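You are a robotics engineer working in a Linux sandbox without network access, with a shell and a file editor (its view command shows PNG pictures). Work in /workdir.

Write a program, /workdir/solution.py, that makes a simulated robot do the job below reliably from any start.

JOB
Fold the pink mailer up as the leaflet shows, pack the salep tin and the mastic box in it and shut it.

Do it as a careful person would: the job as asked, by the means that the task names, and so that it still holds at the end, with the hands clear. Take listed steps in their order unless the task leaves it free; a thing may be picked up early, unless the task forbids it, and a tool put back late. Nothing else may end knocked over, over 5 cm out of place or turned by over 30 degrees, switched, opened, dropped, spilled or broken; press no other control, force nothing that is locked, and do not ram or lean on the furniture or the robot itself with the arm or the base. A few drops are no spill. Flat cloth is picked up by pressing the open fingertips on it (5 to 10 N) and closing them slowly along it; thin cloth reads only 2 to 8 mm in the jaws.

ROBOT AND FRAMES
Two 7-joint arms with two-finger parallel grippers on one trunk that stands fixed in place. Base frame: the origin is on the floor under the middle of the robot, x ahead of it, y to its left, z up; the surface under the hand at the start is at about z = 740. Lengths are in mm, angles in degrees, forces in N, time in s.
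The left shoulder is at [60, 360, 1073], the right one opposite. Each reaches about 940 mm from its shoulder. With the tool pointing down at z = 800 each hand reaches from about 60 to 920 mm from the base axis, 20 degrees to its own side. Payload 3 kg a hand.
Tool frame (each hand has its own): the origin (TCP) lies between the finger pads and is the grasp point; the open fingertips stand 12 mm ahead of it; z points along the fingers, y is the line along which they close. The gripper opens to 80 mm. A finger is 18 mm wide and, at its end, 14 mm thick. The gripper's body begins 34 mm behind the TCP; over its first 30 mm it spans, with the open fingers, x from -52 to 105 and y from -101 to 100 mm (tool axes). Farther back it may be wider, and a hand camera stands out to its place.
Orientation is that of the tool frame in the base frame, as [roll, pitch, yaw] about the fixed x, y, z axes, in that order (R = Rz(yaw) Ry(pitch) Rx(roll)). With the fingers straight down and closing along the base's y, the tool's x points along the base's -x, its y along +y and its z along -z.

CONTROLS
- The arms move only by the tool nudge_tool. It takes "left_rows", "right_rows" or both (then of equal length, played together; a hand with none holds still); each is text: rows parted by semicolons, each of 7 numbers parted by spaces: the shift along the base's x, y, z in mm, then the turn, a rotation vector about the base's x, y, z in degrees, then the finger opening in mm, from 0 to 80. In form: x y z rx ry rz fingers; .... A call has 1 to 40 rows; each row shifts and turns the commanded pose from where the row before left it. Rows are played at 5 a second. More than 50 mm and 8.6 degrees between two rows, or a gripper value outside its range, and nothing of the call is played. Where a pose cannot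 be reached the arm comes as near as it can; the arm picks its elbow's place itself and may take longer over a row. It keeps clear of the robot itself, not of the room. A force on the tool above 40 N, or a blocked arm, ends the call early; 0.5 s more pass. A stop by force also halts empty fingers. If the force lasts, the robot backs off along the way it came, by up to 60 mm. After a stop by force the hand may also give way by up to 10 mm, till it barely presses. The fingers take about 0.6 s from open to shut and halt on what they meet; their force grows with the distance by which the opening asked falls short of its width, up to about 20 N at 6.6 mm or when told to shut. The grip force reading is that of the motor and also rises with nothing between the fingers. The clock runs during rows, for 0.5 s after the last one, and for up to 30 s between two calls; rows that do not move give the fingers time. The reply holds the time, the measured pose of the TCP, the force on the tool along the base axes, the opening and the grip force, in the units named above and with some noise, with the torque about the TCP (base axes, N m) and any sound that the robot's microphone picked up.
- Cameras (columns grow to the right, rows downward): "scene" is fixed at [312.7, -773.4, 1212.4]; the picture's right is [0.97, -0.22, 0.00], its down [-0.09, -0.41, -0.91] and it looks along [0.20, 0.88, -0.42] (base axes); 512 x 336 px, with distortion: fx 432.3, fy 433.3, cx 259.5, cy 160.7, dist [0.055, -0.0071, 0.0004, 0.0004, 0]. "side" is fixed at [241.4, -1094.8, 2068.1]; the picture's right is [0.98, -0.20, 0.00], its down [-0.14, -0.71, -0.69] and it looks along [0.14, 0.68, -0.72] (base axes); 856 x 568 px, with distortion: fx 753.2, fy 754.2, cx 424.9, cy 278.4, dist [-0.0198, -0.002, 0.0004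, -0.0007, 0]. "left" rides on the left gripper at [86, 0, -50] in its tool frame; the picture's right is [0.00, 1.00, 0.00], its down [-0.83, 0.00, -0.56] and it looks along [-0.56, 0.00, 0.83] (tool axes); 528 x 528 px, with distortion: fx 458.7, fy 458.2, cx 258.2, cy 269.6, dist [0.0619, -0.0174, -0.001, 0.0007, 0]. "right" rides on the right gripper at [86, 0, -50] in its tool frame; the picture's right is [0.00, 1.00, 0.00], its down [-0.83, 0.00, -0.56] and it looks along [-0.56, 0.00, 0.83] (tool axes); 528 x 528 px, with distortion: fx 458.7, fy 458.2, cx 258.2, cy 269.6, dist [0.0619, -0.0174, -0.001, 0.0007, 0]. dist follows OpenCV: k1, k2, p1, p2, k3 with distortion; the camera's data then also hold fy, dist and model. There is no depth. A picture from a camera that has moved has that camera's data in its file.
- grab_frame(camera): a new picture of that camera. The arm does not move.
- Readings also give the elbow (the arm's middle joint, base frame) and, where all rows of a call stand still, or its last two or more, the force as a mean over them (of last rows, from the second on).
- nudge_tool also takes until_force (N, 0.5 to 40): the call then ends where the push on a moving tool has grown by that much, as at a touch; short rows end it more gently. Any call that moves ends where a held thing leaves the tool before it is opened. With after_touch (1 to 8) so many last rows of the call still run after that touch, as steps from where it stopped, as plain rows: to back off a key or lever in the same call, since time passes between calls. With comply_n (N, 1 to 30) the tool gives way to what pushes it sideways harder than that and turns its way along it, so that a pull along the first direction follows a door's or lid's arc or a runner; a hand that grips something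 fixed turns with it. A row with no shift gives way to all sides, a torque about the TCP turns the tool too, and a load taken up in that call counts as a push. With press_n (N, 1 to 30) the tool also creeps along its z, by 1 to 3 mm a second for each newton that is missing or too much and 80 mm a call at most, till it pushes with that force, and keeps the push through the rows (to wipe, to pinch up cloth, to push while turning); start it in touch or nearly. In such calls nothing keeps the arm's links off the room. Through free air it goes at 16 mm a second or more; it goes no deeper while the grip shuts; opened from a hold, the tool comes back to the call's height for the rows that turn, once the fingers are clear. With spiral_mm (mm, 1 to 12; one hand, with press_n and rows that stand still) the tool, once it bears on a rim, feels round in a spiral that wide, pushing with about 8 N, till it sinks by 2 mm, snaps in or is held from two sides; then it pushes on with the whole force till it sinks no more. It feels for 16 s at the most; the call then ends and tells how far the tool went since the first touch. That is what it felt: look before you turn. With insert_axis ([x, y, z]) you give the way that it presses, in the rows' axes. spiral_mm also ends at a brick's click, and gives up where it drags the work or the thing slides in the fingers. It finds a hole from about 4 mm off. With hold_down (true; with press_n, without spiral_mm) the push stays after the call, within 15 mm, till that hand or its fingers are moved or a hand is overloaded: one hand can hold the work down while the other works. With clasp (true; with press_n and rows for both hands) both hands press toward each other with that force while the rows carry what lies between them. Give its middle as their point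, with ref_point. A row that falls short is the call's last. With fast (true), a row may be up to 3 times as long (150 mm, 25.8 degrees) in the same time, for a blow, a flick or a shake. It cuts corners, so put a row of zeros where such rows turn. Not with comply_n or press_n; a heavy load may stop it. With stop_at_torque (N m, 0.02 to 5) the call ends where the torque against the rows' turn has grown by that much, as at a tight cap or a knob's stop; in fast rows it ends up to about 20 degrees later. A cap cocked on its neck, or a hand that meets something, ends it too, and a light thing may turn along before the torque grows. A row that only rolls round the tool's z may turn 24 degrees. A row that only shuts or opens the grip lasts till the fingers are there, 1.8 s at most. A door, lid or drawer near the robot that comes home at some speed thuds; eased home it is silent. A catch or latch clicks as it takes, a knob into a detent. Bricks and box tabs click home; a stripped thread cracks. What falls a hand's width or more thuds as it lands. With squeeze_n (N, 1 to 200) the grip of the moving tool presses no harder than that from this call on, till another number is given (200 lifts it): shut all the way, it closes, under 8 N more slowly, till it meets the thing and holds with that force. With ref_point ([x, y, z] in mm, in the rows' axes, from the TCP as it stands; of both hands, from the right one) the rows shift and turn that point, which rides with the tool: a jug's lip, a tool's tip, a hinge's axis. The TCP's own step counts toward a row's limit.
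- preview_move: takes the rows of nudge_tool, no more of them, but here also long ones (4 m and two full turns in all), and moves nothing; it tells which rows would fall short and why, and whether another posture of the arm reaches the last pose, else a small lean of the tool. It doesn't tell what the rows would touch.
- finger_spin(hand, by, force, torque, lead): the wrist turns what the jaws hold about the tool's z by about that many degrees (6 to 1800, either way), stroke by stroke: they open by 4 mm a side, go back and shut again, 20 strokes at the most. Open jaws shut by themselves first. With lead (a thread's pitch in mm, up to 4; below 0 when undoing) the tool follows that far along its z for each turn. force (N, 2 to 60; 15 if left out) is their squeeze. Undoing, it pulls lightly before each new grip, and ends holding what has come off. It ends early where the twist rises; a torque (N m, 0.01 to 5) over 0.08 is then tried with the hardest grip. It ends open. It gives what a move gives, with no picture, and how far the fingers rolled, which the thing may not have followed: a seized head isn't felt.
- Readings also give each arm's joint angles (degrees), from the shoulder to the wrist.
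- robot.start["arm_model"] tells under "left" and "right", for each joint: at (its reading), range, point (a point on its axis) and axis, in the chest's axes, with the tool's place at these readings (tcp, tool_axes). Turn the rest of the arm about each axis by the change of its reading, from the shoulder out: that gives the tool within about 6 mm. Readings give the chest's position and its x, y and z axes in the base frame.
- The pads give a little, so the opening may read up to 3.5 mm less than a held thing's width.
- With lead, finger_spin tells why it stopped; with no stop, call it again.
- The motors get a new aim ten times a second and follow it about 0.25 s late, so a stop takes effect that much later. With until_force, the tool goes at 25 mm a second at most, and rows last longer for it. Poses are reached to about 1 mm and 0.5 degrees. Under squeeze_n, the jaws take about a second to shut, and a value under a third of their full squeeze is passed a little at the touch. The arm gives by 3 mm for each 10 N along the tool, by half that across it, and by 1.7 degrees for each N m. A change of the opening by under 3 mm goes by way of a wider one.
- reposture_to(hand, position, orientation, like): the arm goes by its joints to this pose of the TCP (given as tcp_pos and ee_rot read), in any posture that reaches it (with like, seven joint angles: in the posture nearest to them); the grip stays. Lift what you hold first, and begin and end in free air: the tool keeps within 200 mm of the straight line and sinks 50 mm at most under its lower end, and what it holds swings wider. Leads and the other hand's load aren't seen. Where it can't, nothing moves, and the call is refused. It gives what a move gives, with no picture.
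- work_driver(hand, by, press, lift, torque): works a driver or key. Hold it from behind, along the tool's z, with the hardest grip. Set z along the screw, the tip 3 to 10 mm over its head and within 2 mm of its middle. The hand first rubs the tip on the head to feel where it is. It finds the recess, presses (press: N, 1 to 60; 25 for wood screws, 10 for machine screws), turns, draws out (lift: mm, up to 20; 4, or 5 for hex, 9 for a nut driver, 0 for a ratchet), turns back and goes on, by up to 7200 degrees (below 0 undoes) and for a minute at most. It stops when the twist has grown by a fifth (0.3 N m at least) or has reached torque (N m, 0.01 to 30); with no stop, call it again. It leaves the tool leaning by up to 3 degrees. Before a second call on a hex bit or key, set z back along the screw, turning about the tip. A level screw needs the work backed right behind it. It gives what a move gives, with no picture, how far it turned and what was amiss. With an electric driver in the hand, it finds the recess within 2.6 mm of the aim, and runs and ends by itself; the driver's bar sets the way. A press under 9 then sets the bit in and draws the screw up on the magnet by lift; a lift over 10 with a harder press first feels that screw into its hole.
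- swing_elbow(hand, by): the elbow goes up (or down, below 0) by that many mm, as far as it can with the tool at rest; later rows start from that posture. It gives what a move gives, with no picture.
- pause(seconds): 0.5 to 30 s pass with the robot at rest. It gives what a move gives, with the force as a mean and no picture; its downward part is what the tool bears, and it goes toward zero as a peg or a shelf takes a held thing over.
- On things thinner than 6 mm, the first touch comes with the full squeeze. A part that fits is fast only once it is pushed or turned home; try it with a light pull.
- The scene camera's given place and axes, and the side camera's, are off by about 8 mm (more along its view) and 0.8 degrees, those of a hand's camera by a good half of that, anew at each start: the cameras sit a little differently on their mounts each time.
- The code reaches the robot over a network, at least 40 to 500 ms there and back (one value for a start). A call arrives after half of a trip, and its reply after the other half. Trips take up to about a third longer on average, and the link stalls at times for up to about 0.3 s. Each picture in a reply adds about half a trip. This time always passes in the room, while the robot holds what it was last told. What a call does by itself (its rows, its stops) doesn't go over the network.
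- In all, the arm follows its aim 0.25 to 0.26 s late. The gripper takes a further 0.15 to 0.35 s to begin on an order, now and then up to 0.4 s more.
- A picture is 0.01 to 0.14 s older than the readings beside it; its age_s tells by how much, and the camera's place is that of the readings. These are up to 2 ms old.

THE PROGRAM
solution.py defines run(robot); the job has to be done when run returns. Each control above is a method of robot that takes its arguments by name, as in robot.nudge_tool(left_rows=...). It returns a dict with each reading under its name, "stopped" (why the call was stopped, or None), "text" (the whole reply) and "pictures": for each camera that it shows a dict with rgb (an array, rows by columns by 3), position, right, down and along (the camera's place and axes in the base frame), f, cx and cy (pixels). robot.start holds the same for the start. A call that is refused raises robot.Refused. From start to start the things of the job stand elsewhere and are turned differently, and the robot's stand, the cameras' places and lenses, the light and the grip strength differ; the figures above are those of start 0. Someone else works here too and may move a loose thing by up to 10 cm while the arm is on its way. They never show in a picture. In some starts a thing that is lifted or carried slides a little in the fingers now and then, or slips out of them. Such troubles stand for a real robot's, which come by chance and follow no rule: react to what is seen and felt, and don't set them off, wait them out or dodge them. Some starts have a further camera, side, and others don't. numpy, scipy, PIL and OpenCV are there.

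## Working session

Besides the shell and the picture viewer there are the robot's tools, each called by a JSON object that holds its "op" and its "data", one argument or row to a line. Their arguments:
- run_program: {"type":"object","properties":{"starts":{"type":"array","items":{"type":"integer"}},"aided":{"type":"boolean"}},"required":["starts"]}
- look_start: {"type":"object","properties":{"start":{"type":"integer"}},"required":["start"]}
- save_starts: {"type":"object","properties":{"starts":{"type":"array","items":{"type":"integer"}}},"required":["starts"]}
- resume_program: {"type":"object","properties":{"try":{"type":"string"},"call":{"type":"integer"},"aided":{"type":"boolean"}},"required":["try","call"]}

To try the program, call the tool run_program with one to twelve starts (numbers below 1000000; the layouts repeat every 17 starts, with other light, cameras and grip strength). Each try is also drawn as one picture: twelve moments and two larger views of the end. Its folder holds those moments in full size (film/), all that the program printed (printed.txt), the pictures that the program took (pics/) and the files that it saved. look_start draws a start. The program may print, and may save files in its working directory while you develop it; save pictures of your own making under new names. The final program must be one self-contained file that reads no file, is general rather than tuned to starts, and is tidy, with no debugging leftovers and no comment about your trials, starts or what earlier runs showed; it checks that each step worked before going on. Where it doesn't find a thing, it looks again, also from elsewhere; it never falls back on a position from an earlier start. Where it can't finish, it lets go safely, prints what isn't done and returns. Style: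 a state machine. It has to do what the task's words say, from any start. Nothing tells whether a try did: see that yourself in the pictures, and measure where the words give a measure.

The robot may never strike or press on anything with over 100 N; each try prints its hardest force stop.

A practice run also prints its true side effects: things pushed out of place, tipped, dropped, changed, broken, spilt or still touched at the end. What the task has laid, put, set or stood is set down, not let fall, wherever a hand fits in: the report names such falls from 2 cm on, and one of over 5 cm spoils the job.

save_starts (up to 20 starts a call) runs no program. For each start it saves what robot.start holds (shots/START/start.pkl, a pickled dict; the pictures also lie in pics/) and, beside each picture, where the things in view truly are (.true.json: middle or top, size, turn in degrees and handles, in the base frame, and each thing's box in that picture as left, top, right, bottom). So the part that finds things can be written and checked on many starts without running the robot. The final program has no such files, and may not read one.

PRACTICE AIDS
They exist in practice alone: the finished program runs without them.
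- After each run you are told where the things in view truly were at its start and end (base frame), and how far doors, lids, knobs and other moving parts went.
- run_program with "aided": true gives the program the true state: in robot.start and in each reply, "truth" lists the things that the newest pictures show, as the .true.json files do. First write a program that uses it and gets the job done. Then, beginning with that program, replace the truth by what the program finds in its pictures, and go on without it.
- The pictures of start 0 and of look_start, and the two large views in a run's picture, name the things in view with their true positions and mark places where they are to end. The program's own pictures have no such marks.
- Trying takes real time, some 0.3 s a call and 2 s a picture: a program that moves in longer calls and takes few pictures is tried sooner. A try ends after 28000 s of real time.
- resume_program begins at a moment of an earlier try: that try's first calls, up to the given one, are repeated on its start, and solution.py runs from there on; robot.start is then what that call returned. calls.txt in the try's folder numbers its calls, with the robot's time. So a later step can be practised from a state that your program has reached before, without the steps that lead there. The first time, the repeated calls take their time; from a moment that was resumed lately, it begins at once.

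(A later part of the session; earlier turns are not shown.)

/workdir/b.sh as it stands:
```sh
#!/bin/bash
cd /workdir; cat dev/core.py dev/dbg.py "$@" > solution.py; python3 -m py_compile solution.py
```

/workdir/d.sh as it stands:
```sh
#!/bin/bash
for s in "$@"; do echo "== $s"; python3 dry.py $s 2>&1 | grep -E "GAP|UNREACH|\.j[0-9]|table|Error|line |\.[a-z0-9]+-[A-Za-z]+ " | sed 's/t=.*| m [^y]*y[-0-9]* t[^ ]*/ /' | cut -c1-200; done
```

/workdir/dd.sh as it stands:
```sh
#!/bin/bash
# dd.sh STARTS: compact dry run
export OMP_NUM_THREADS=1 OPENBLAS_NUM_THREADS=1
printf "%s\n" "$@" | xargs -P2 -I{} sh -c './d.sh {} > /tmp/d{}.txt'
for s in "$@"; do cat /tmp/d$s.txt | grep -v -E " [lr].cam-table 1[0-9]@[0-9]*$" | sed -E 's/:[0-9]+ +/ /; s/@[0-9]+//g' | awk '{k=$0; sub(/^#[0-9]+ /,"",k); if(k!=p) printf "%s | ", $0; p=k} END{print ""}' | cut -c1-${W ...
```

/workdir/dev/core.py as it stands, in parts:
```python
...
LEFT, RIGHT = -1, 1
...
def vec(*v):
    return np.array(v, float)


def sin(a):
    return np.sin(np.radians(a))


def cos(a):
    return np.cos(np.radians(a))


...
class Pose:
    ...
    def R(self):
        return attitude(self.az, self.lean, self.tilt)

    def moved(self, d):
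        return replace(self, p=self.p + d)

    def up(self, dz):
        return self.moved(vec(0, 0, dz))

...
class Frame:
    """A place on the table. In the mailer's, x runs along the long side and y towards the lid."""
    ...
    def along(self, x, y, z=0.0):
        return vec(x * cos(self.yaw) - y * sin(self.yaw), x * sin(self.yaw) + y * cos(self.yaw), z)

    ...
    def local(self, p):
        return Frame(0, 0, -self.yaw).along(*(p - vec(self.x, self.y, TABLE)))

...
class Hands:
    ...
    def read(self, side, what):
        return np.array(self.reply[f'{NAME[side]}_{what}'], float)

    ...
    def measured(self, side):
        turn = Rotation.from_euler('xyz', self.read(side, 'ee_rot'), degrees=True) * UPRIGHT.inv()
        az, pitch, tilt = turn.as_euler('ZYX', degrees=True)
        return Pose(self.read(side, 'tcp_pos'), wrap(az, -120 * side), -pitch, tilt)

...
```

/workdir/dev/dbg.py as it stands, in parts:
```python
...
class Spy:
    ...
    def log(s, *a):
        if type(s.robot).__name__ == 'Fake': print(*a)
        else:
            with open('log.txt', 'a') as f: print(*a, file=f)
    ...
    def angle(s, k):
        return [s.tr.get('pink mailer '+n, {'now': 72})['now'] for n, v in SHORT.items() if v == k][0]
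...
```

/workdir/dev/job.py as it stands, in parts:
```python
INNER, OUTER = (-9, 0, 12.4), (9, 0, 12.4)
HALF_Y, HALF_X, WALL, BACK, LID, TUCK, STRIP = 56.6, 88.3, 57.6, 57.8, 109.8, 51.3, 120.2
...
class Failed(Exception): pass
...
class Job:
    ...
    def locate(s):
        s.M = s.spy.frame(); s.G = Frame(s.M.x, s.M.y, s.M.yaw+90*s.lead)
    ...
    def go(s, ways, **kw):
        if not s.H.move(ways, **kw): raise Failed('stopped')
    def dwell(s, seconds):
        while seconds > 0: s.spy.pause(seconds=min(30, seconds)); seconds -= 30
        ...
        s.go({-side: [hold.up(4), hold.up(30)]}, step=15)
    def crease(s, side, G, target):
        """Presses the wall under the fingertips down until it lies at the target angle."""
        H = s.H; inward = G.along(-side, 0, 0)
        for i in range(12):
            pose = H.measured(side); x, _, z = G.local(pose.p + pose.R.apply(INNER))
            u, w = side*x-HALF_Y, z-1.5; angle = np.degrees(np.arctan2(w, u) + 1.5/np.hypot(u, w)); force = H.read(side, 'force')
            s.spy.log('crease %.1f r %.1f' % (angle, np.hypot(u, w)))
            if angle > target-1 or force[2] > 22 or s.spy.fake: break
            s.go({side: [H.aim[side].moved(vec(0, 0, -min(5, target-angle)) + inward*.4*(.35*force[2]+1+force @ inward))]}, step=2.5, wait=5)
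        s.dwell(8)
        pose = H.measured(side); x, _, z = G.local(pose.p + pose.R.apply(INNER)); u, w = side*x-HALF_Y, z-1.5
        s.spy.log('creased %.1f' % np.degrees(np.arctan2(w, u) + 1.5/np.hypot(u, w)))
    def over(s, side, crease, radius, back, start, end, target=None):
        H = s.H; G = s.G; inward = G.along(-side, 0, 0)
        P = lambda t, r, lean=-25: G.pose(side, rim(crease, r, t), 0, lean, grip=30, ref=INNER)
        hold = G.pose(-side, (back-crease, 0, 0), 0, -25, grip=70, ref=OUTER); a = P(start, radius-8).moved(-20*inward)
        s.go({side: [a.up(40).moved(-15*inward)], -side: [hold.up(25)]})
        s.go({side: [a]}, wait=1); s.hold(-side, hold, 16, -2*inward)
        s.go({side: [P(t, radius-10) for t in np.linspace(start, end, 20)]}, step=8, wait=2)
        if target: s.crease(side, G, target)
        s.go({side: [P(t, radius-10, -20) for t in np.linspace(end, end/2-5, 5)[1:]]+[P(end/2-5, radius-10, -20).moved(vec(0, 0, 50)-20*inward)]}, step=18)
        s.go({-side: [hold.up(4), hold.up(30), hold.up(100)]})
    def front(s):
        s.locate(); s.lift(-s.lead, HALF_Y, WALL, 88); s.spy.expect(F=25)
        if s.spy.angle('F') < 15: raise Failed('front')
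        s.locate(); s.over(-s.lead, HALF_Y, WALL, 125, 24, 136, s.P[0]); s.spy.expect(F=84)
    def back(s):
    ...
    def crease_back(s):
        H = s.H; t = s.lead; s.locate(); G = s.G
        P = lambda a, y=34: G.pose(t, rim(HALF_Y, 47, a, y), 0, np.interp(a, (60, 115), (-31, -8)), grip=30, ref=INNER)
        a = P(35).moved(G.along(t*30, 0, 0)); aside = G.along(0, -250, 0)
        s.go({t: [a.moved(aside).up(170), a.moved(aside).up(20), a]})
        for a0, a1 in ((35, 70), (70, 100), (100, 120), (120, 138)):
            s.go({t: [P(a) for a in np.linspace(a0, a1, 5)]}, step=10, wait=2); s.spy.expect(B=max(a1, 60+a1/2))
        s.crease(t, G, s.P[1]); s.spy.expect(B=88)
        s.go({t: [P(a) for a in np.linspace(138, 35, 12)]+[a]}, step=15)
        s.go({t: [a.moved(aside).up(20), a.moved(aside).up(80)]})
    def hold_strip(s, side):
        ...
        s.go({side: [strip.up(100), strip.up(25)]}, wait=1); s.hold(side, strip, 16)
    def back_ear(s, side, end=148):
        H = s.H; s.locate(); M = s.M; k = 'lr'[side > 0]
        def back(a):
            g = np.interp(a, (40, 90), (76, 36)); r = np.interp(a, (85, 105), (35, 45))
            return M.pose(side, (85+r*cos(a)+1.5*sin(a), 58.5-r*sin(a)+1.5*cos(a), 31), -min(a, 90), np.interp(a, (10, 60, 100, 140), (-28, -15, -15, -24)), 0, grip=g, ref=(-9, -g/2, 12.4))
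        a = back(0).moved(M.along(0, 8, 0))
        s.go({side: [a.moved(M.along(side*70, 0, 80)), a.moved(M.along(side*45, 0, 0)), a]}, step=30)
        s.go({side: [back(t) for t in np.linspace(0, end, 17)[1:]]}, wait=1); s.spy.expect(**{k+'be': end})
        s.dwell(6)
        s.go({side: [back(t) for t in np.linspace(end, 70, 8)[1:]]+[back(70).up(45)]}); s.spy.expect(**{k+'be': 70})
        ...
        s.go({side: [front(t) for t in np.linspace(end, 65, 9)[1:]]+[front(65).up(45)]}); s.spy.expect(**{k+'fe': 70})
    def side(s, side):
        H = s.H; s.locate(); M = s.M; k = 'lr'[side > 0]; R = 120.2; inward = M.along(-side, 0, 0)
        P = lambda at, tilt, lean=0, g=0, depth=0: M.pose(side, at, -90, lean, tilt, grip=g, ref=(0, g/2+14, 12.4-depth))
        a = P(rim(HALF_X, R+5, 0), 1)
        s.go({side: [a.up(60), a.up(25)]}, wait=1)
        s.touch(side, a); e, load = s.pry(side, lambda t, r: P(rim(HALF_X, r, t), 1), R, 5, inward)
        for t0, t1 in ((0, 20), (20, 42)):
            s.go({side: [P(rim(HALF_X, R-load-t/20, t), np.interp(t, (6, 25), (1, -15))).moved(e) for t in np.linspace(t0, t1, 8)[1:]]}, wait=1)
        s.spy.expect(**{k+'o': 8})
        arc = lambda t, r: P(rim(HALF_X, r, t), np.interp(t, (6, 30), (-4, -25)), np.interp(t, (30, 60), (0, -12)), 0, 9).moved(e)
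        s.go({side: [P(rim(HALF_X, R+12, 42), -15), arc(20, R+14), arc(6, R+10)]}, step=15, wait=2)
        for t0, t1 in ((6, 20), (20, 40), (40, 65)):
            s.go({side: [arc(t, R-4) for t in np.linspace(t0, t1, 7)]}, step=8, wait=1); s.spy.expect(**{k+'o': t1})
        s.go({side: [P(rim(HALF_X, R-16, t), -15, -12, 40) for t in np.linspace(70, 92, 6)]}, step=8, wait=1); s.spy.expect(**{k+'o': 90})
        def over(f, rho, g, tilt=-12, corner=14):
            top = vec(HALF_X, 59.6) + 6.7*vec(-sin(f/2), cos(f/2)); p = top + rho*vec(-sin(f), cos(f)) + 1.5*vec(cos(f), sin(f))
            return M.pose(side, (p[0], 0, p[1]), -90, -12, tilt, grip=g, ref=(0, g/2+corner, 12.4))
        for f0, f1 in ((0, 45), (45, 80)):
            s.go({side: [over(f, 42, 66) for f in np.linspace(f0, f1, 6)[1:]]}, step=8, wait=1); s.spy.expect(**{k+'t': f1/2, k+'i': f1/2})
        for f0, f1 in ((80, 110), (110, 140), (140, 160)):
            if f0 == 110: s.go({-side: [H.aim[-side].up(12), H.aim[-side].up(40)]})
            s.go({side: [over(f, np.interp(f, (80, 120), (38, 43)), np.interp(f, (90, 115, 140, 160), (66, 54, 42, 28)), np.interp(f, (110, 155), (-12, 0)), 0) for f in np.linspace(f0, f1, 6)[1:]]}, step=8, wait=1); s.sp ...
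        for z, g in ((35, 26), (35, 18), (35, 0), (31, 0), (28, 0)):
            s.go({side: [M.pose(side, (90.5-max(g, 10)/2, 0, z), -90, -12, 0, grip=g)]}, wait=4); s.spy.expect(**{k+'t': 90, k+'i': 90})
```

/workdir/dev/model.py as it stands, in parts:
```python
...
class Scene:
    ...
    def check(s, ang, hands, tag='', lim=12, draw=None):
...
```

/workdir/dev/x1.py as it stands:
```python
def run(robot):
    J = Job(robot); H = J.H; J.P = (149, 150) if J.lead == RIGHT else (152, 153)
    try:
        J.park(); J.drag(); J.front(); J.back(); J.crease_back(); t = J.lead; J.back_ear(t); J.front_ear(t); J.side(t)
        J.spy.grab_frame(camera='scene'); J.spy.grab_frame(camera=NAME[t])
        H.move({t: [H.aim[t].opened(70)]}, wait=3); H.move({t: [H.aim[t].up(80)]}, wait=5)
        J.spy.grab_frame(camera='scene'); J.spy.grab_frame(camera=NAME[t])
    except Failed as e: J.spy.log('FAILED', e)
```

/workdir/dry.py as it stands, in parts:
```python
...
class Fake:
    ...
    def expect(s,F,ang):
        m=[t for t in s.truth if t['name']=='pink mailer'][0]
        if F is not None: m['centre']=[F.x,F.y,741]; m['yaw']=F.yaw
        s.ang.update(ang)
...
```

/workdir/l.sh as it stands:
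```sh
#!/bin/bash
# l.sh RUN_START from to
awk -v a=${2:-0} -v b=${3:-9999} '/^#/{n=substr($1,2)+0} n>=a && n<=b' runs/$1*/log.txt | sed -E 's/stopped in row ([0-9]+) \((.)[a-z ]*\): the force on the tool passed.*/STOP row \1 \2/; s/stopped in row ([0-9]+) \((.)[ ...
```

```bash
cd /workdir && for s in 15 9; do W=200 ./l.sh 048_start$s 32 | grep -v -E "^[0-9]+ (bear|touch|hold|pry|lift|over|back |hold_strip)|^error|ro=.?.? rt=.?.? ri=. |lo=.?.? lt=.?.? li=. "; done
```

```text
crease 133.2 r 45.8
35 crease L[-1.0 -40.6 37.7] f[0.4 -6.5 1.7] g29 | F=138 B=1 lfe=-4 rfe=-4 | m 600 76 743 y179 t1 
crease 137.7 r 41.1
36 crease L[-1.2 -40.6 35.5] f[0.8 -2.1 7.0] g29 | F=139 lfe=-6 rfe=-6 | m 600 76 y179 
crease 140.0 r 39.6
37 crease L[-1.2 -39.0 33.5] f[3.9 -2.1 12.7] g29 | F=143 lfe=-13 rfe=-13 | m 600 76 y179 
crease 143.7 r 39.6
38 crease L[-1.4 -37.3 31.1] f[4.2 -0.3 18.8] g29 | F=147 lfe=-22 rfe=-22 | m 600 76 y179 
crease 147.9 r 39.6
39 crease L[-1.3 -36.4 29.5] f[6.3 -4.1 19.6] g29 | F=150 lfe=-30 rfe=-30 | m 600 76 y179 
crease 150.6 r 39.5
40 dwell | F=154 lfe=-52 rfe=-52 | m 601 76 y179 
creased 150.6
84 dwell | F=91 B=136 LID=9 T=-24 lfe=-25 rfe=-25 lbe=-2 | m 518 -59 y-90 
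88 crease_back R[-36.3 139.5 34.0] f[1.0 2.0 -0.1] g30 | F=91 B=77 LID=1 T=2 lfe=-25 lbe=-1 rbe=-1 | m 518 -59 y-90 
89 crease_back R[-35.2 86.3 52.5] f[-0.2 -0.1 -1.5] g30 | F=91 B=88 LID=1 T=2 lfe=-25 lbe=-1 rbe=-1 | m 518 -59 y-90 
90 crease_back R[-35.1 61.0 58.4] f[-0.8 0.4 0.7] g30 | F=91 B=107 LID=2 T=2 lfe=-25 lbe=-1 rbe=-1 | m 518 -59 y-90 
91 crease_back R[-35.5 44.2 54.7] f[-1.4 1.1 0.4] g30 | F=91 B=120 LID=2 T=2 lfe=-25 lbe=-1 rbe=-1 | m 518 -59 y-90 
92 crease_back R[-35.0 33.7 46.5] f[1.7 2.3 2.8] g30 | F=91 B=137 LID=2 T=2 lfe=-25 lbe=-2 rbe=-2 | m 517 -59 y-90 
crease 137.2 r 48.4
93 crease R[-35.6 34.2 43.3] f[1.1 0.4 8.2] g30 | F=91 B=139 LID=2 T=2 lfe=-25 lbe=-6 rbe=-6 | m 517 -59 y-90 
crease 139.8 r 45.8
94 crease R[-35.7 32.6 40.9] f[0.1 0.3 10.8] g30 | F=91 B=142 LID=2 T=2 lfe=-25 lbe=-12 rbe=-12 | m 517 -59 y-90 
crease 143.4 r 45.5
95 crease R[-35.9 31.7 38.2] f[1.5 0.4 15.4] g30 | F=91 B=146 LID=2 T=2 lfe=-25 lbe=-21 rbe=-21 | m 517 -59 y-90 
crease 146.8 r 44.6
96 crease R[-36.0 30.2 36.5] f[3.3 1.2 19.3] g30 | F=91 B=149 LID=2 T=2 lfe=-25 lbe=-29 rbe=-29 | m 517 -59 y-90 
crease 149.7 r 44.9
97 dwell | F=91 B=153 LID=-3 T=2 lfe=-25 lbe=-49 rbe=-49 | m 517 -59 y-90 
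creased 149.7
98 crease_back R[-35.2 139.2 32.7] f[0.2 -0.1 -0.8] g30 | F=91 B=92 T=2 lfe=-25 lbe=-24 rbe=-24 | m 517 -59 y-90 
99 crease_back R[216.2 140.2 112.8] f[-0.6 1.0 0.2] g30 | F=91 B=92 lfe=-25 lbe=-24 rbe=-24 | m 517 -59 y-90 
100 back_ear R[138.4 37.4 38.7] f[8.0 4.4 0.5] g76 | lfe=-25 rfe=-25 lbe=-24 rbe=-38 rw=-7 | m 513 -58 y-91 
101 back_ear R[30.5 26.2 38.2] f[0.5 0.3 -0.8] g36 | F=91 B=88 LID=-1 lfe=-25 rfe=-25 lbe=-24 rbe=-24 | m 509 -56 y-92 
102 dwell | F=91 B=88 LID=-1 lfe=-25 rfe=-25 lbe=-24 rbe=-24 | m 509 -56 y-92 
103 back_ear R[80.7 14.8 86.4] f[-0.8 0.5 -0.3] g52 | B=88 LID=-1 lfe=-25 rfe=-25 lbe=-24 rbe=-24 | m 509 -56 y-92 
104 front_ear R[142.7 -83.5 45.1] f[4.3 -6.7 30.7] g0 | F=82 lfe=-25 rfe=-19 lbe=-24 rbe=-24 lo=-15 lt=4 li=7 ro=4 | m 510 -55 747 y-92 t4 
105 front_ear R[147.7 -37.0 35.9] f[6.2 -3.5 5.9] g0 | F=143 lfe=-25 rfe=-16 lbe=-24 rbe=-26 lo=-73 lt=14 li=42 ro=13 rt=4 | m 512 -24 770 y-92 t16 
128 side R[105.6 -2.6 98.7] f[-0.3 0.7 -0.8] g65 | F=92 lfe=-25 rfe=-19 lbe=-24 rbe=-24 lo=-55 lt=1 li=42 ro=8 rt=3 | m 520 -36 766 y-89 t13 
129 side R[90.6 -2.0 75.7] f[0.2 -0.6 0.1] g65 | F=92 B=91 rfe=-19 lbe=-24 rbe=-24 lo=-55 lt=1 li=42 ro=8 rt=3 | m 520 -36 766 y-89 t13 
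130 side R[72.6 -2.3 56.0] f[0.2 -0.5 0.7] g56 | F=92 B=91 lfe=-25 rfe=-19 lbe=-24 rbe=-24 lo=-55 lt=1 li=41 ro=8 rt=3 | m 520 -36 766 y-89 t13 
131 side L[-158.6 -0.9 50.5] f[-0.6 -0.1 -0.6] g69 | F=92 B=91 lfe=-25 rfe=-19 lbe=-24 rbe=-24 lo=-55 lt=1 li=41 ro=8 rt=2 | m 520 -36 766 y-89 t12 
132 side R[74.2 -2.7 40.1] f[-0.6 0.5 0.1] g42 | F=92 B=91 lfe=-25 rfe=-19 lbe=-24 rbe=-24 lo=-55 lt=1 li=41 ro=8 rt=2 | m 520 -36 766 y-89 t12 
134 side R[76.5 -1.0 35.2] f[-0.6 -0.9 -0.4] g25 | F=92 B=91 lfe=-25 rfe=-19 lbe=-24 rbe=-24 lo=-55 lt=1 li=41 ro=8 rt=2 | m 520 -36 766 y-89 t12 
142 run R[100.9 -0.0 108.3] f[0.2 0.2 0.0] g70 | B=91 lfe=-25 rfe=-19 lbe=-24 rbe=-24 lo=-51 lt=1 li=41 ro=8 rt=2 | m 520 -19 764 y-90 t12 
143 run | B=91 lfe=-25 rfe=-19 lbe=-24 rbe=-24 lo=-51 lt=1 li=41 ro=8 rt=2 | m 520 -19 764 y-90 t12 scene
144 run | B=91 lfe=-25 rfe=-19 lbe=-24 rbe=-24 lo=-51 lt=1 li=41 ro=8 rt=2 | m 520 -19 764 y-90 t12 right
crease 133.8 r 46.1
39 crease R[-0.1 -40.7 38.6] f[-0.4 -5.0 2.8] g30 | F=136 lfe=-2 rfe=-2 | m 535 -55 y-2 
crease 137.6 r 42.3
40 crease R[0.2 -40.4 36.0] f[-0.8 -0.5 8.5] g30 | F=139 lfe=-6 rfe=-6 | m 535 -55 y-2 
crease 140.6 r 40.9
41 crease R[0.3 -38.7 33.5] f[-0.9 -1.0 14.0] g30 | F=144 lfe=-15 rfe=-15 | m 535 -55 y-2 
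crease 144.8 r 40.6
42 crease R[0.2 -37.0 30.9] f[-3.2 -1.9 21.2] g30 | F=148 lfe=-25 rfe=-25 | m 535 -55 y-2 
crease 149.2 r 40.6
43 crease R[0.4 -35.8 29.1] f[-4.4 -4.0 23.5] g30 | F=151 lfe=-36 rfe=-36 | m 535 -55 y-2 
crease 152.2 r 40.6
44 dwell | F=156 lfe=-57 rfe=-57 | m 535 -55 y-2 
creased 152.2
83 dwell | F=92 B=136 LID=10 T=-25 lfe=-30 rfe=-30 rbe=-2 | m 491 62 y-90 
87 crease_back L[32.6 141.9 32.8] f[-0.6 -0.3 -0.3] g30 | F=92 B=77 LID=1 T=1 rfe=-30 lbe=-1 rbe=-1 | m 491 62 y-90 
88 crease_back L[33.6 90.3 52.8] f[-0.8 -0.4 -0.1] g30 | F=92 B=86 LID=1 T=1 rfe=-30 lbe=-1 rbe=-1 | m 491 62 y-90 
89 crease_back L[33.7 64.4 57.7] f[0.6 0.7 0.2] g30 | F=92 B=106 LID=1 T=1 rfe=-30 lbe=-1 rbe=-1 | m 491 62 y-90 
90 crease_back L[33.7 47.5 54.7] f[0.5 0.3 0.2] g30 | F=92 B=117 LID=2 T=1 rfe=-30 lbe=-1 rbe=-1 | m 491 62 y-90 
91 crease_back L[34.1 36.2 46.1] f[0.2 1.8 2.0] g30 | F=92 B=134 LID=2 T=1 rfe=-30 lbe=-1 rbe=-1 | m 491 62 y-90 
crease 134.6 r 45.7
92 crease L[34.1 35.6 42.9] f[1.7 1.6 6.8] g30 | F=92 B=138 LID=2 T=1 rfe=-30 lbe=-4 rbe=-4 | m 491 62 y-90 
crease 138.1 r 43.9
93 crease L[34.0 36.5 39.6] f[-1.1 2.1 9.2] g29 | F=92 B=140 LID=1 T=1 rfe=-30 lbe=-8 rbe=-8 | m 491 62 y-90 
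crease 140.7 r 40.9
94 crease L[34.3 36.0 36.8] f[-0.3 0.4 14.9] g30 | F=92 B=144 LID=1 rfe=-30 lbe=-15 rbe=-15 | m 491 62 y-90 
crease 144.3 r 39.6
95 crease L[34.2 34.6 34.8] f[-2.3 1.0 20.4] g30 | F=92 B=147 LID=1 rfe=-30 lbe=-24 rbe=-24 | m 491 62 y-90 
crease 147.9 r 39.5
96 crease L[34.3 33.3 32.7] f[-3.7 2.6 25.0] g30 | F=92 B=151 LID=1 rfe=-30 lbe=-34 rbe=-34 | m 491 62 y-90 
crease 151.5 r 39.4
97 dwell | F=79 B=159 LID=-7 rfe=-30 lbe=-67 rbe=-67 | m 491 62 y-90 
creased 151.5
98 crease_back L[33.9 141.8 32.5] f[0.2 0.6 0.1] g30 | F=79 B=96 T=1 rfe=-30 lbe=-34 rbe=-35 | m 491 63 y-90 
99 crease_back L[-215.0 142.2 112.4] f[-0.1 0.2 0.0] g30 | F=79 B=96 rfe=-30 lbe=-34 rbe=-35 | m 491 63 y-90 
100 back_ear L[-136.4 30.9 36.6] f[-0.8 0.0 -0.9] g75 | lfe=-30 rfe=-30 lbe=-39 rbe=-35 ro=2 | m 491 62 746 y-90 t3 
101 back_ear L[-30.2 21.5 37.9] f[0.2 0.8 0.6] g35 | F=82 B=92 lfe=-30 rfe=-30 lbe=-35 rbe=-35 | m 491 63 y-90 
102 dwell | F=82 B=92 lfe=-30 rfe=-30 lbe=-35 rbe=-35 | m 491 63 y-90 
103 back_ear L[-78.7 7.9 84.4] f[0.4 -0.1 -0.8] g51 | B=92 lfe=-30 rfe=-30 lbe=-35 rbe=-35 | m 491 63 y-90 
104 front_ear L[-141.1 -79.1 37.0] f[-0.3 1.4 1.0] g0 | F=79 lfe=-32 rfe=-30 lbe=-35 rbe=-35 | m 491 63 y-90 
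105 front_ear L[-114.9 -31.5 35.9] f[0.4 -0.4 -0.5] g0 | F=79 lfe=-32 rfe=-30 lbe=-35 rbe=-35 | m 491 63 y-90 
106 front_ear L[-71.6 -26.2 38.4] f[-0.5 0.2 -0.2] g0 | F=80 B=92 lfe=-32 rfe=-30 lbe=-35 rbe=-35 | m 491 63 y-90 
107 dwell | F=80 B=92 lfe=-32 rfe=-30 lbe=-35 rbe=-35 | m 491 63 y-90 
108 front_ear L[-121.3 -34.4 80.0] f[1.3 -0.2 0.6] g0 | F=80 lfe=-31 rfe=-30 lbe=-35 rbe=-35 | m 491 63 y-90 
109 side L[-229.0 0.4 36.7] f[-1.1 -0.4 0.6] g0 | lfe=-31 rfe=-30 lbe=-35 rbe=-35 | m 491 63 y-90 
118 side L[-194.8 0.9 86.0] f[-1.9 -0.4 0.4] g0 | lfe=-31 rfe=-30 lbe=-35 rbe=-35 lo=29 lt=12 li=12 | m 490 62 y-90 
119 side L[-233.6 0.2 16.5] f[-0.3 0.0 0.6] g0 | lfe=-31 rfe=-30 lbe=-35 rbe=-35 lo=9 | m 491 63 y-90 
123 side L[-124.5 -0.3 109.5] f[-1.0 1.5 1.1] g39 | lfe=-37 rfe=-30 lbe=-51 rbe=-35 lo=80 lt=13 li=11 ro=1 | m 491 62 743 y-90 t1 
124 side L[-108.3 -0.4 99.5] f[-2.0 -0.4 1.5] g65 | lfe=-44 rfe=-30 lbe=-55 rbe=-35 lo=86 lt=40 li=12 ro=2 | m 491 62 745 y-90 t2 
125 side L[-93.8 -0.7 77.0] f[-0.9 0.8 1.8] g65 | B=82 lfe=-46 rfe=-30 lbe=-51 rbe=-35 lo=87 lt=70 li=11 | m 491 62 y-90 
126 side L[-75.1 -0.8 57.3] f[-0.1 -1.0 1.7] g55 | F=81 B=82 lfe=-40 rfe=-30 lbe=-42 lo=82 lt=102 li=9 | m 491 62 y-90 
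127 side R[186.2 -0.4 52.3] f[-0.1 1.1 -1.0] g69 | F=81 B=82 lfe=-39 rfe=-30 lbe=-41 lo=82 lt=103 li=9 | m 491 62 y-90 
128 side L[-80.1 -2.3 40.8] f[0.6 0.0 1.2] g42 | F=80 B=81 lfe=-34 lbe=-35 rbe=-35 lo=75 lt=132 li=9 | m 490 59 y-90 
129 side L[-90.5 -2.4 33.4] f[-0.1 0.5 -0.1] g30 | F=80 B=81 lfe=-31 rfe=-30 lbe=-35 rbe=-35 lo=68 lt=152 li=8 | m 489 54 y-91 
130 side L[-89.9 -2.1 35.0] f[-0.3 -0.5 -0.3] g25 | F=80 B=81 lfe=-31 rfe=-30 lbe=-35 rbe=-35 lo=70 lt=154 li=8 | m 490 52 y-92 
131 side L[-91.2 -2.5 38.0] f[0.6 0.2 3.4] g21 | F=81 B=82 lfe=-31 lbe=-35 rbe=-34 lo=70 lt=159 li=4 ro=1 | m 490 54 743 y-93 t1 
132 side L[-91.8 -2.0 39.0] f[0.8 0.5 4.3] g21 | F=81 B=82 lfe=-31 lbe=-35 rbe=-34 lo=70 lt=159 li=4 ro=2 | m 490 57 744 y-93 t1 
133 side L[-91.6 -1.7 36.4] f[-2.3 0.3 7.2] g21 | F=81 B=82 lfe=-31 lbe=-35 rbe=-34 lo=71 lt=159 li=4 ro=1 | m 490 57 y-93 t1 
134 side L[-91.8 -1.4 34.3] f[-1.4 0.5 8.5] g21 | F=81 B=82 lfe=-31 lbe=-35 rbe=-34 lo=71 lt=159 li=3 | m 490 57 y-93 
135 run | F=81 B=82 lfe=-31 lbe=-35 rbe=-34 lo=71 lt=159 li=3 | m 490 57 y-93 scene
136 run | F=81 B=82 lfe=-31 lbe=-35 rbe=-34 lo=71 lt=159 li=3 | m 490 57 y-93 left
137 run L[-92.7 -3.0 38.1] f[-1.0 -0.4 -0.4] g69 | F=82 lfe=-31 rfe=-29 lbe=-35 rbe=-34 lo=47 lt=109 li=2 | m 492 54 y-93 left hand out of reach, approached as far as the arm can: row 1 (row 1: the ar
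```

```bash
cd /workdir && W=200 ./l.sh 048_start15 1 7; python3 - <<'E'
s=open('dev/job.py').read()
a=s.index("    def crease(s"); b=s.index("    def over(s")
new='''    def crease(s, side, G, target):
        """Presses the wall under the fingertips down until it lies at the target angle."""
        H = s.H; inward = G.along(-side, 0, 0)
        for i in range(14):
            pose = H.measured(side); x, _, z = G.local(pose.p + pose.R.apply(INNER))
            u, w = side*x-HALF_Y, z-1.5; angle = np.degrees(np.arctan2(w, u) + 1.5/np.hypot(u, w)); force = H.read(side, 'force')
            s.spy.log('crease %.1f r %.1f' % (angle, np.hypot(u, w)))
            if angle > target-.7 or s.spy.fake: break
            down = np.clip(min(.8*(target-angle), .5*(17-force[2])), 0, 4)
            s.go({side: [H.aim[side].moved(vec(0, 0, -down) + inward*.4*(.3*force[2]+1+force @ inward))]}, step=2.5, wait=7)
        s.go({side: [H.aim[side].up(max(0, force[2]-8)*.4)]}, wait=25)
        pose = H.measured(side); x, _, z = G.local(pose.p + pose.R.apply(INNER)); u, w = side*x-HALF_Y, z-1.5
        s.spy.log('creased %.1f' % np.degrees(np.arctan2(w, u) + 1.5/np.hypot(u, w)))
'''
s=s[:a]+new+s[b:]
a=s.index("    def back_ear(s"); b=s.index("    def side(s")
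new='''    def check(s, k, lo, hi=200):
        if not s.spy.fake and not lo <= s.spy.angle(k) <= hi: raise Failed('%s = %.0f' % (k, s.spy.angle(k)))
    def back_ear(s, side, end=146):
        H = s.H; s.locate(); M = s.M; k = 'lr'[side > 0]
        def back(a):
            g = np.interp(a, (40, 90), (78, 36)); r = np.interp(a, (85, 105), (35, 45))
            return M.pose(side, (85+r*cos(a)+1.5*sin(a), 57.5-r*sin(a)+1.5*cos(a), 31), -min(a, 90), np.interp(a, (10, 60, 100, 140), (-28, -18, -18, -24)), 0, grip=g, ref=(-9, -g/2, 12.4))
        a = back(-22).moved(M.along(0, 2, 0)); out = M.along(side*cos(22), sin(22))
        s.go({side: [a.moved(70*out).up(60), a.moved(45*out), a]}, step=30)
        s.go({side: [back(t) for t in np.linspace(-22, end, 22)[1:]]}, wait=1); s.spy.expect(**{k+'be': end})
        s.dwell(5)
        s.go({side: [back(t) for t in np.linspace(end, 72, 8)[1:]]+[back(72).up(45)]}); s.spy.expect(**{k+'be': 85}); s.check(k+'be', 75)
    def front_ear(s, side, end=150):
        H = s.H; s.locate(); M = s.M; k = 'lr'[side > 0]
        def front(a, r=38):
            return M.pose(side, (85+r*cos(a)+1.5*sin(a), -57.5+r*sin(a)-1.5*cos(a)+np.interp(a, (88, 105), (0, 2)), 30), -90, -10, -20, grip=0, ref=(np.interp(a, (88, 105), (-9, 9)), 14, 12.4))
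        a = front(-25).moved(M.along(0, -10, 0))
        s.go({side: [a.up(50), a]}, step=30)
        for t0, t1 in ((-25, 65), (65, end)):
            s.go({side: [front(t) for t in np.linspace(t0, t1, 11)[1:]]}, wait=1); s.spy.expect(**{k+'fe': t1})
        s.dwell(5)
        s.go({side: [front(t) for t in np.linspace(end, 68, 9)[1:]]+[front(68).up(45)]}); s.spy.expect(**{k+'fe': 85}); s.check(k+'fe', 75)
'''
s=s[:a]+new+s[b:]
s=s.replace("s.spy.expect(F=84)","s.spy.expect(F=88, lfe=-10, rfe=-10)").replace("s.P[1]); s.spy.expect(B=88)","s.P[1]); s.spy.expect(B=150)").replace("+[a]}, step=15)\n","+[a]}, step=15); s.spy.expect(B=88, lbe=-10, rbe=-10)\n")
open('dev/job.py','w').write(s)
s=open('dev/x1.py').read()
s=s.replace("(149, 150) if J.lead == RIGHT else (152, 153)","(148, 149) if J.lead == RIGHT else (149.5, 150)")
open('dev/x1.py','w').write(s)
E
./b.sh dev/job.py dev/x1.py; W=1200 ./dd.sh 15
```

```text
1 park L[62.4 -245.6 46.9] f[-0.2 -0.2 0.9] g80.0 R[59.0 407.5 230.3] f[-0.7 -0.1 -0.1] g79 | m 599 77 y180 
2 park L[62.6 -245.1 16.3] f[1.3 -0.1 -0.1] g80 | m 599 77 y180 
3 park L[62.3 -245.4 16.4] f[-0.1 -0.0 0.5] g55 | m 599 77 y180 
4 park L[2.0 -300.5 63.4] f[-0.4 1.2 -0.4] g0 | m 599 77 y180 stopped in row 7 (left hand): the held thing left the tool; the commanded pose is now the measured one
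5 park L[-0.5 -302.5 17.8] f[-0.9 0.4 0.0] g80 | m 599 77 y180 
6 park L[-0.8 -303.3 137.8] f[0.2 -0.8 -0.9] g80 | m 599 77 y180 
7 park L[59.4 -252.6 230.8] f[-0.2 -0.7 0.3] g80.2 R[8.2 314.0 47.7] f[0.8 0.6 -0.3] g79 | m 599 77 y180 
== 15 | #57 crease_back r.block-LID -11 | #58 crease_back r.block-LID -12; r.slab-lw 2 | #59 crease_back r.block-LID -12 | #60 crease_back r.block-LID -9 | #64 back_ear r.block-rw -0 | #65 back_ear r.slab-F 4 | #87 side r.slab-rt 4; r.slab-ri 4 | #88 side r.slab-rt -1; r.slab-ri -1; r.slab-ro 1; r.slab-rfe 5 | #89 side r.slab-ro 3; r.slab-rt 2; r.slab-ri 2 | #90 side r.slab-ro 3; r.slab-rt 3; r.slab-ri 3 | #92 side r.slab-rfe 4; r.slab-ro -1; r.slab-rt -1; r.slab-ri -1 | #93 side r.slab-rfe 1; r.slab-ro -4; r.slab-rt -3; r.slab-ri -3 | #96 run r.slab-rfe 1; r.slab-ro -4; r.slab-rt -3; r.slab-ri -3 | 
```

```bash
cd /workdir && sed -i 's/57.5-r\*sin(a)+1.5\*cos(a), 31), -min(a, 90), np.interp(a, (10, 60, 100, 140), (-28, -18, -18, -24))/57.5-r*sin(a)+1.5*cos(a), 35), -min(a, 90), -27/; s/r = np.interp(a, (85, 105), (35, 45))/r = np.interp(a, (60, 100), (35, 43))/' dev/job.py; ./b.sh dev/job.py dev/x1.py; W=1200 ./dd.sh 15
```

```text
== 15 | #57 crease_back r.block-LID -11 | #58 crease_back r.block-LID -12; r.slab-lw 2 | #59 crease_back r.block-LID -12 | #60 crease_back r.block-LID -9 | #64 back_ear r.block-rw -0 | #65 back_ear r.slab-F 3; GAP -8 l.fore/r.fore | #67 back_ear GAP 4 l.fore/r.fore | #87 side r.slab-rt 4; r.slab-ri 4 | #88 side r.slab-rt -1; r.slab-ri -1; r.slab-ro 1; r.slab-rfe 5 | #89 side r.slab-ro 3; r.slab-rt 2; r.slab-ri 2 | #90 side r.slab-ro 3; r.slab-rt 3; r.slab-ri 3 | #92 side r.slab-rfe 4; r.slab-ro -1; r.slab-rt -1; r.slab-ri -1 | #93 side r.slab-rfe 1; r.slab-ro -4; r.slab-rt -3; r.slab-ri -3 | #96 run r.slab-rfe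 1; r.slab-ro -4; r.slab-rt -3; r.slab-ri -3 | 
```

```bash
cd /workdir && cat gaps.py; python3 gaps.py 047_start15 25 | tr '\n' ';' | cut -c1-900; echo; python3 gaps.py 048_start9 25 | tr '\n' ';' | cut -c1-1200
cat > /tmp/t.py <<'E'
import sys; sys.path.insert(0,'/workdir/dev')
exec(open('/workdir/dev/core.py').read())
from model import *
M=Frame(0,0,0); S=Scene((518,-60,740),-90)
for az in (22,10,0):
  for a,r,z,g in ((-22,35,35,78),(-22,40,30,80),(-18,42,28,80),(0,40,30,80)):
    p=M.pose(1,(85+r*cos(a)+1.5*sin(a), 57.5-r*sin(a)+1.5*cos(a), z), az,-28,0,grip=g,ref=(-9,-g/2,12.4))
    S.check(dict(F=88,B=88,LID=1,rbe=-10,rfe=-10),{'right':(p.p-[0,0,740],p.R,g)},'az %d a %d r %d z %d'%(az,a,r,z),lim=15)
E
python3 /tmp/t.py
```

```text
"""gaps.py RUN [limit]: hand-hand gaps and joint margins from the logged joint angles."""
import sys, glob; sys.path.insert(0,'dev')
from model import *
lim=float(sys.argv[2]) if len(sys.argv)>2 else 25
for d in sorted(glob.glob('runs/'+sys.argv[1]+'*')):
    out=[]
    for row in np.atleast_2d(np.loadtxt(d+'/q.txt')):
        H={}
        for h,v in (('left',row[1:9]),('right',row[9:17])):
            q=np.radians(v[:7]); p,R,_,_=ARMS[h].fk(q); H[h]=Hand(h,p,Rot.from_matrix(R),v[7],q,True)
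            mg=np.degrees(np.minimum(q-ARMS[h].rng[:,0],ARMS[h].rng[:,1]-q))
            if mg.min()<5: out.append('#%d %s.j%d=%.0f'%(row[0],h[0],mg.argmin()+1,v[mg.argmin()]))
        g=hand_gap(H['left'],H['right'])
        if g[0]<lim: out.append('#%d %.0f %s/%s'%(row[0],*g))
    print(d,'; '.join(out))
runs/047_start15 #23 25 r.block/l.slab; #24 25 r.block/l.slab; #25 25 r.block/l.slab; #26 25 r.block/l.slab; #41 23 l.block/r.slab; #43 25 l.block/r.slab; #44 25 l.block/r.slab; #45 24 l.block/r.slab; #46 24 l.block/r.slab; #47 24 l.block/r.slab; #48 25 l.block/r.slab; #49 24 l.block/r.slab; #50 19 l.block/r.slab; #51 18 l.block/r.slab; #52 17 l.block/r.slab; #53 17 l.block/r.slab; #54 17 l.block/r.slab; #55 17 l.block/r.slab; #56 23 r.slab/l.block;

runs/048_start9 #25 25 l.block/r.slab; #26 25 l.block/r.slab; #28 24 l.block/r.slab; #48 23 r.block/l.slab; #49 25 r.block/l.slab; #50 24 r.block/l.slab; #51 24 r.block/l.slab; #53 24 r.block/l.slab; #54 25 r.block/l.slab; #55 23 r.block/l.slab; #56 19 r.block/l.slab; #57 19 r.block/l.slab; #58 19 r.block/l.slab; #59 19 r.block/l.slab; #60 24 l.slab/r.block; #90 23 l.slab/r.block; #91 16 r.block/l.slab; #92 15 r.block/l.slab; #93 15 r.block/l.slab; #94 15 r.block/l.slab; #95 16 r.block/l.slab; #96 16 r.block/l.slab; #97 15 r.block/l.slab;
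az 22 a -22 r 35 z 35 | r block-rw 3
az 22 a -22 r 40 z 30 | r block-rw 4
az 22 a -18 r 42 z 28 | r block-rw 6
az 22 a 0 r 40 z 30 | r tip-rbe -6 shank-rbe 2
az 10 a -22 r 35 z 35 | r block-rw 4
az 10 a -22 r 40 z 30 | r block-rw 4
az 10 a -18 r 42 z 28 | r block-rw 6
az 10 a 0 r 40 z 30 | r tip-rbe -7 shank-rbe 2
az 0 a -22 r 35 z 35 | r slab-rw 14 block-rw 5
az 0 a -22 r 40 z 30 | r block-rw 4
az 0 a -18 r 42 z 28 | r block-rw 6
az 0 a 0 r 40 z 30 | r tip-rbe -8
```

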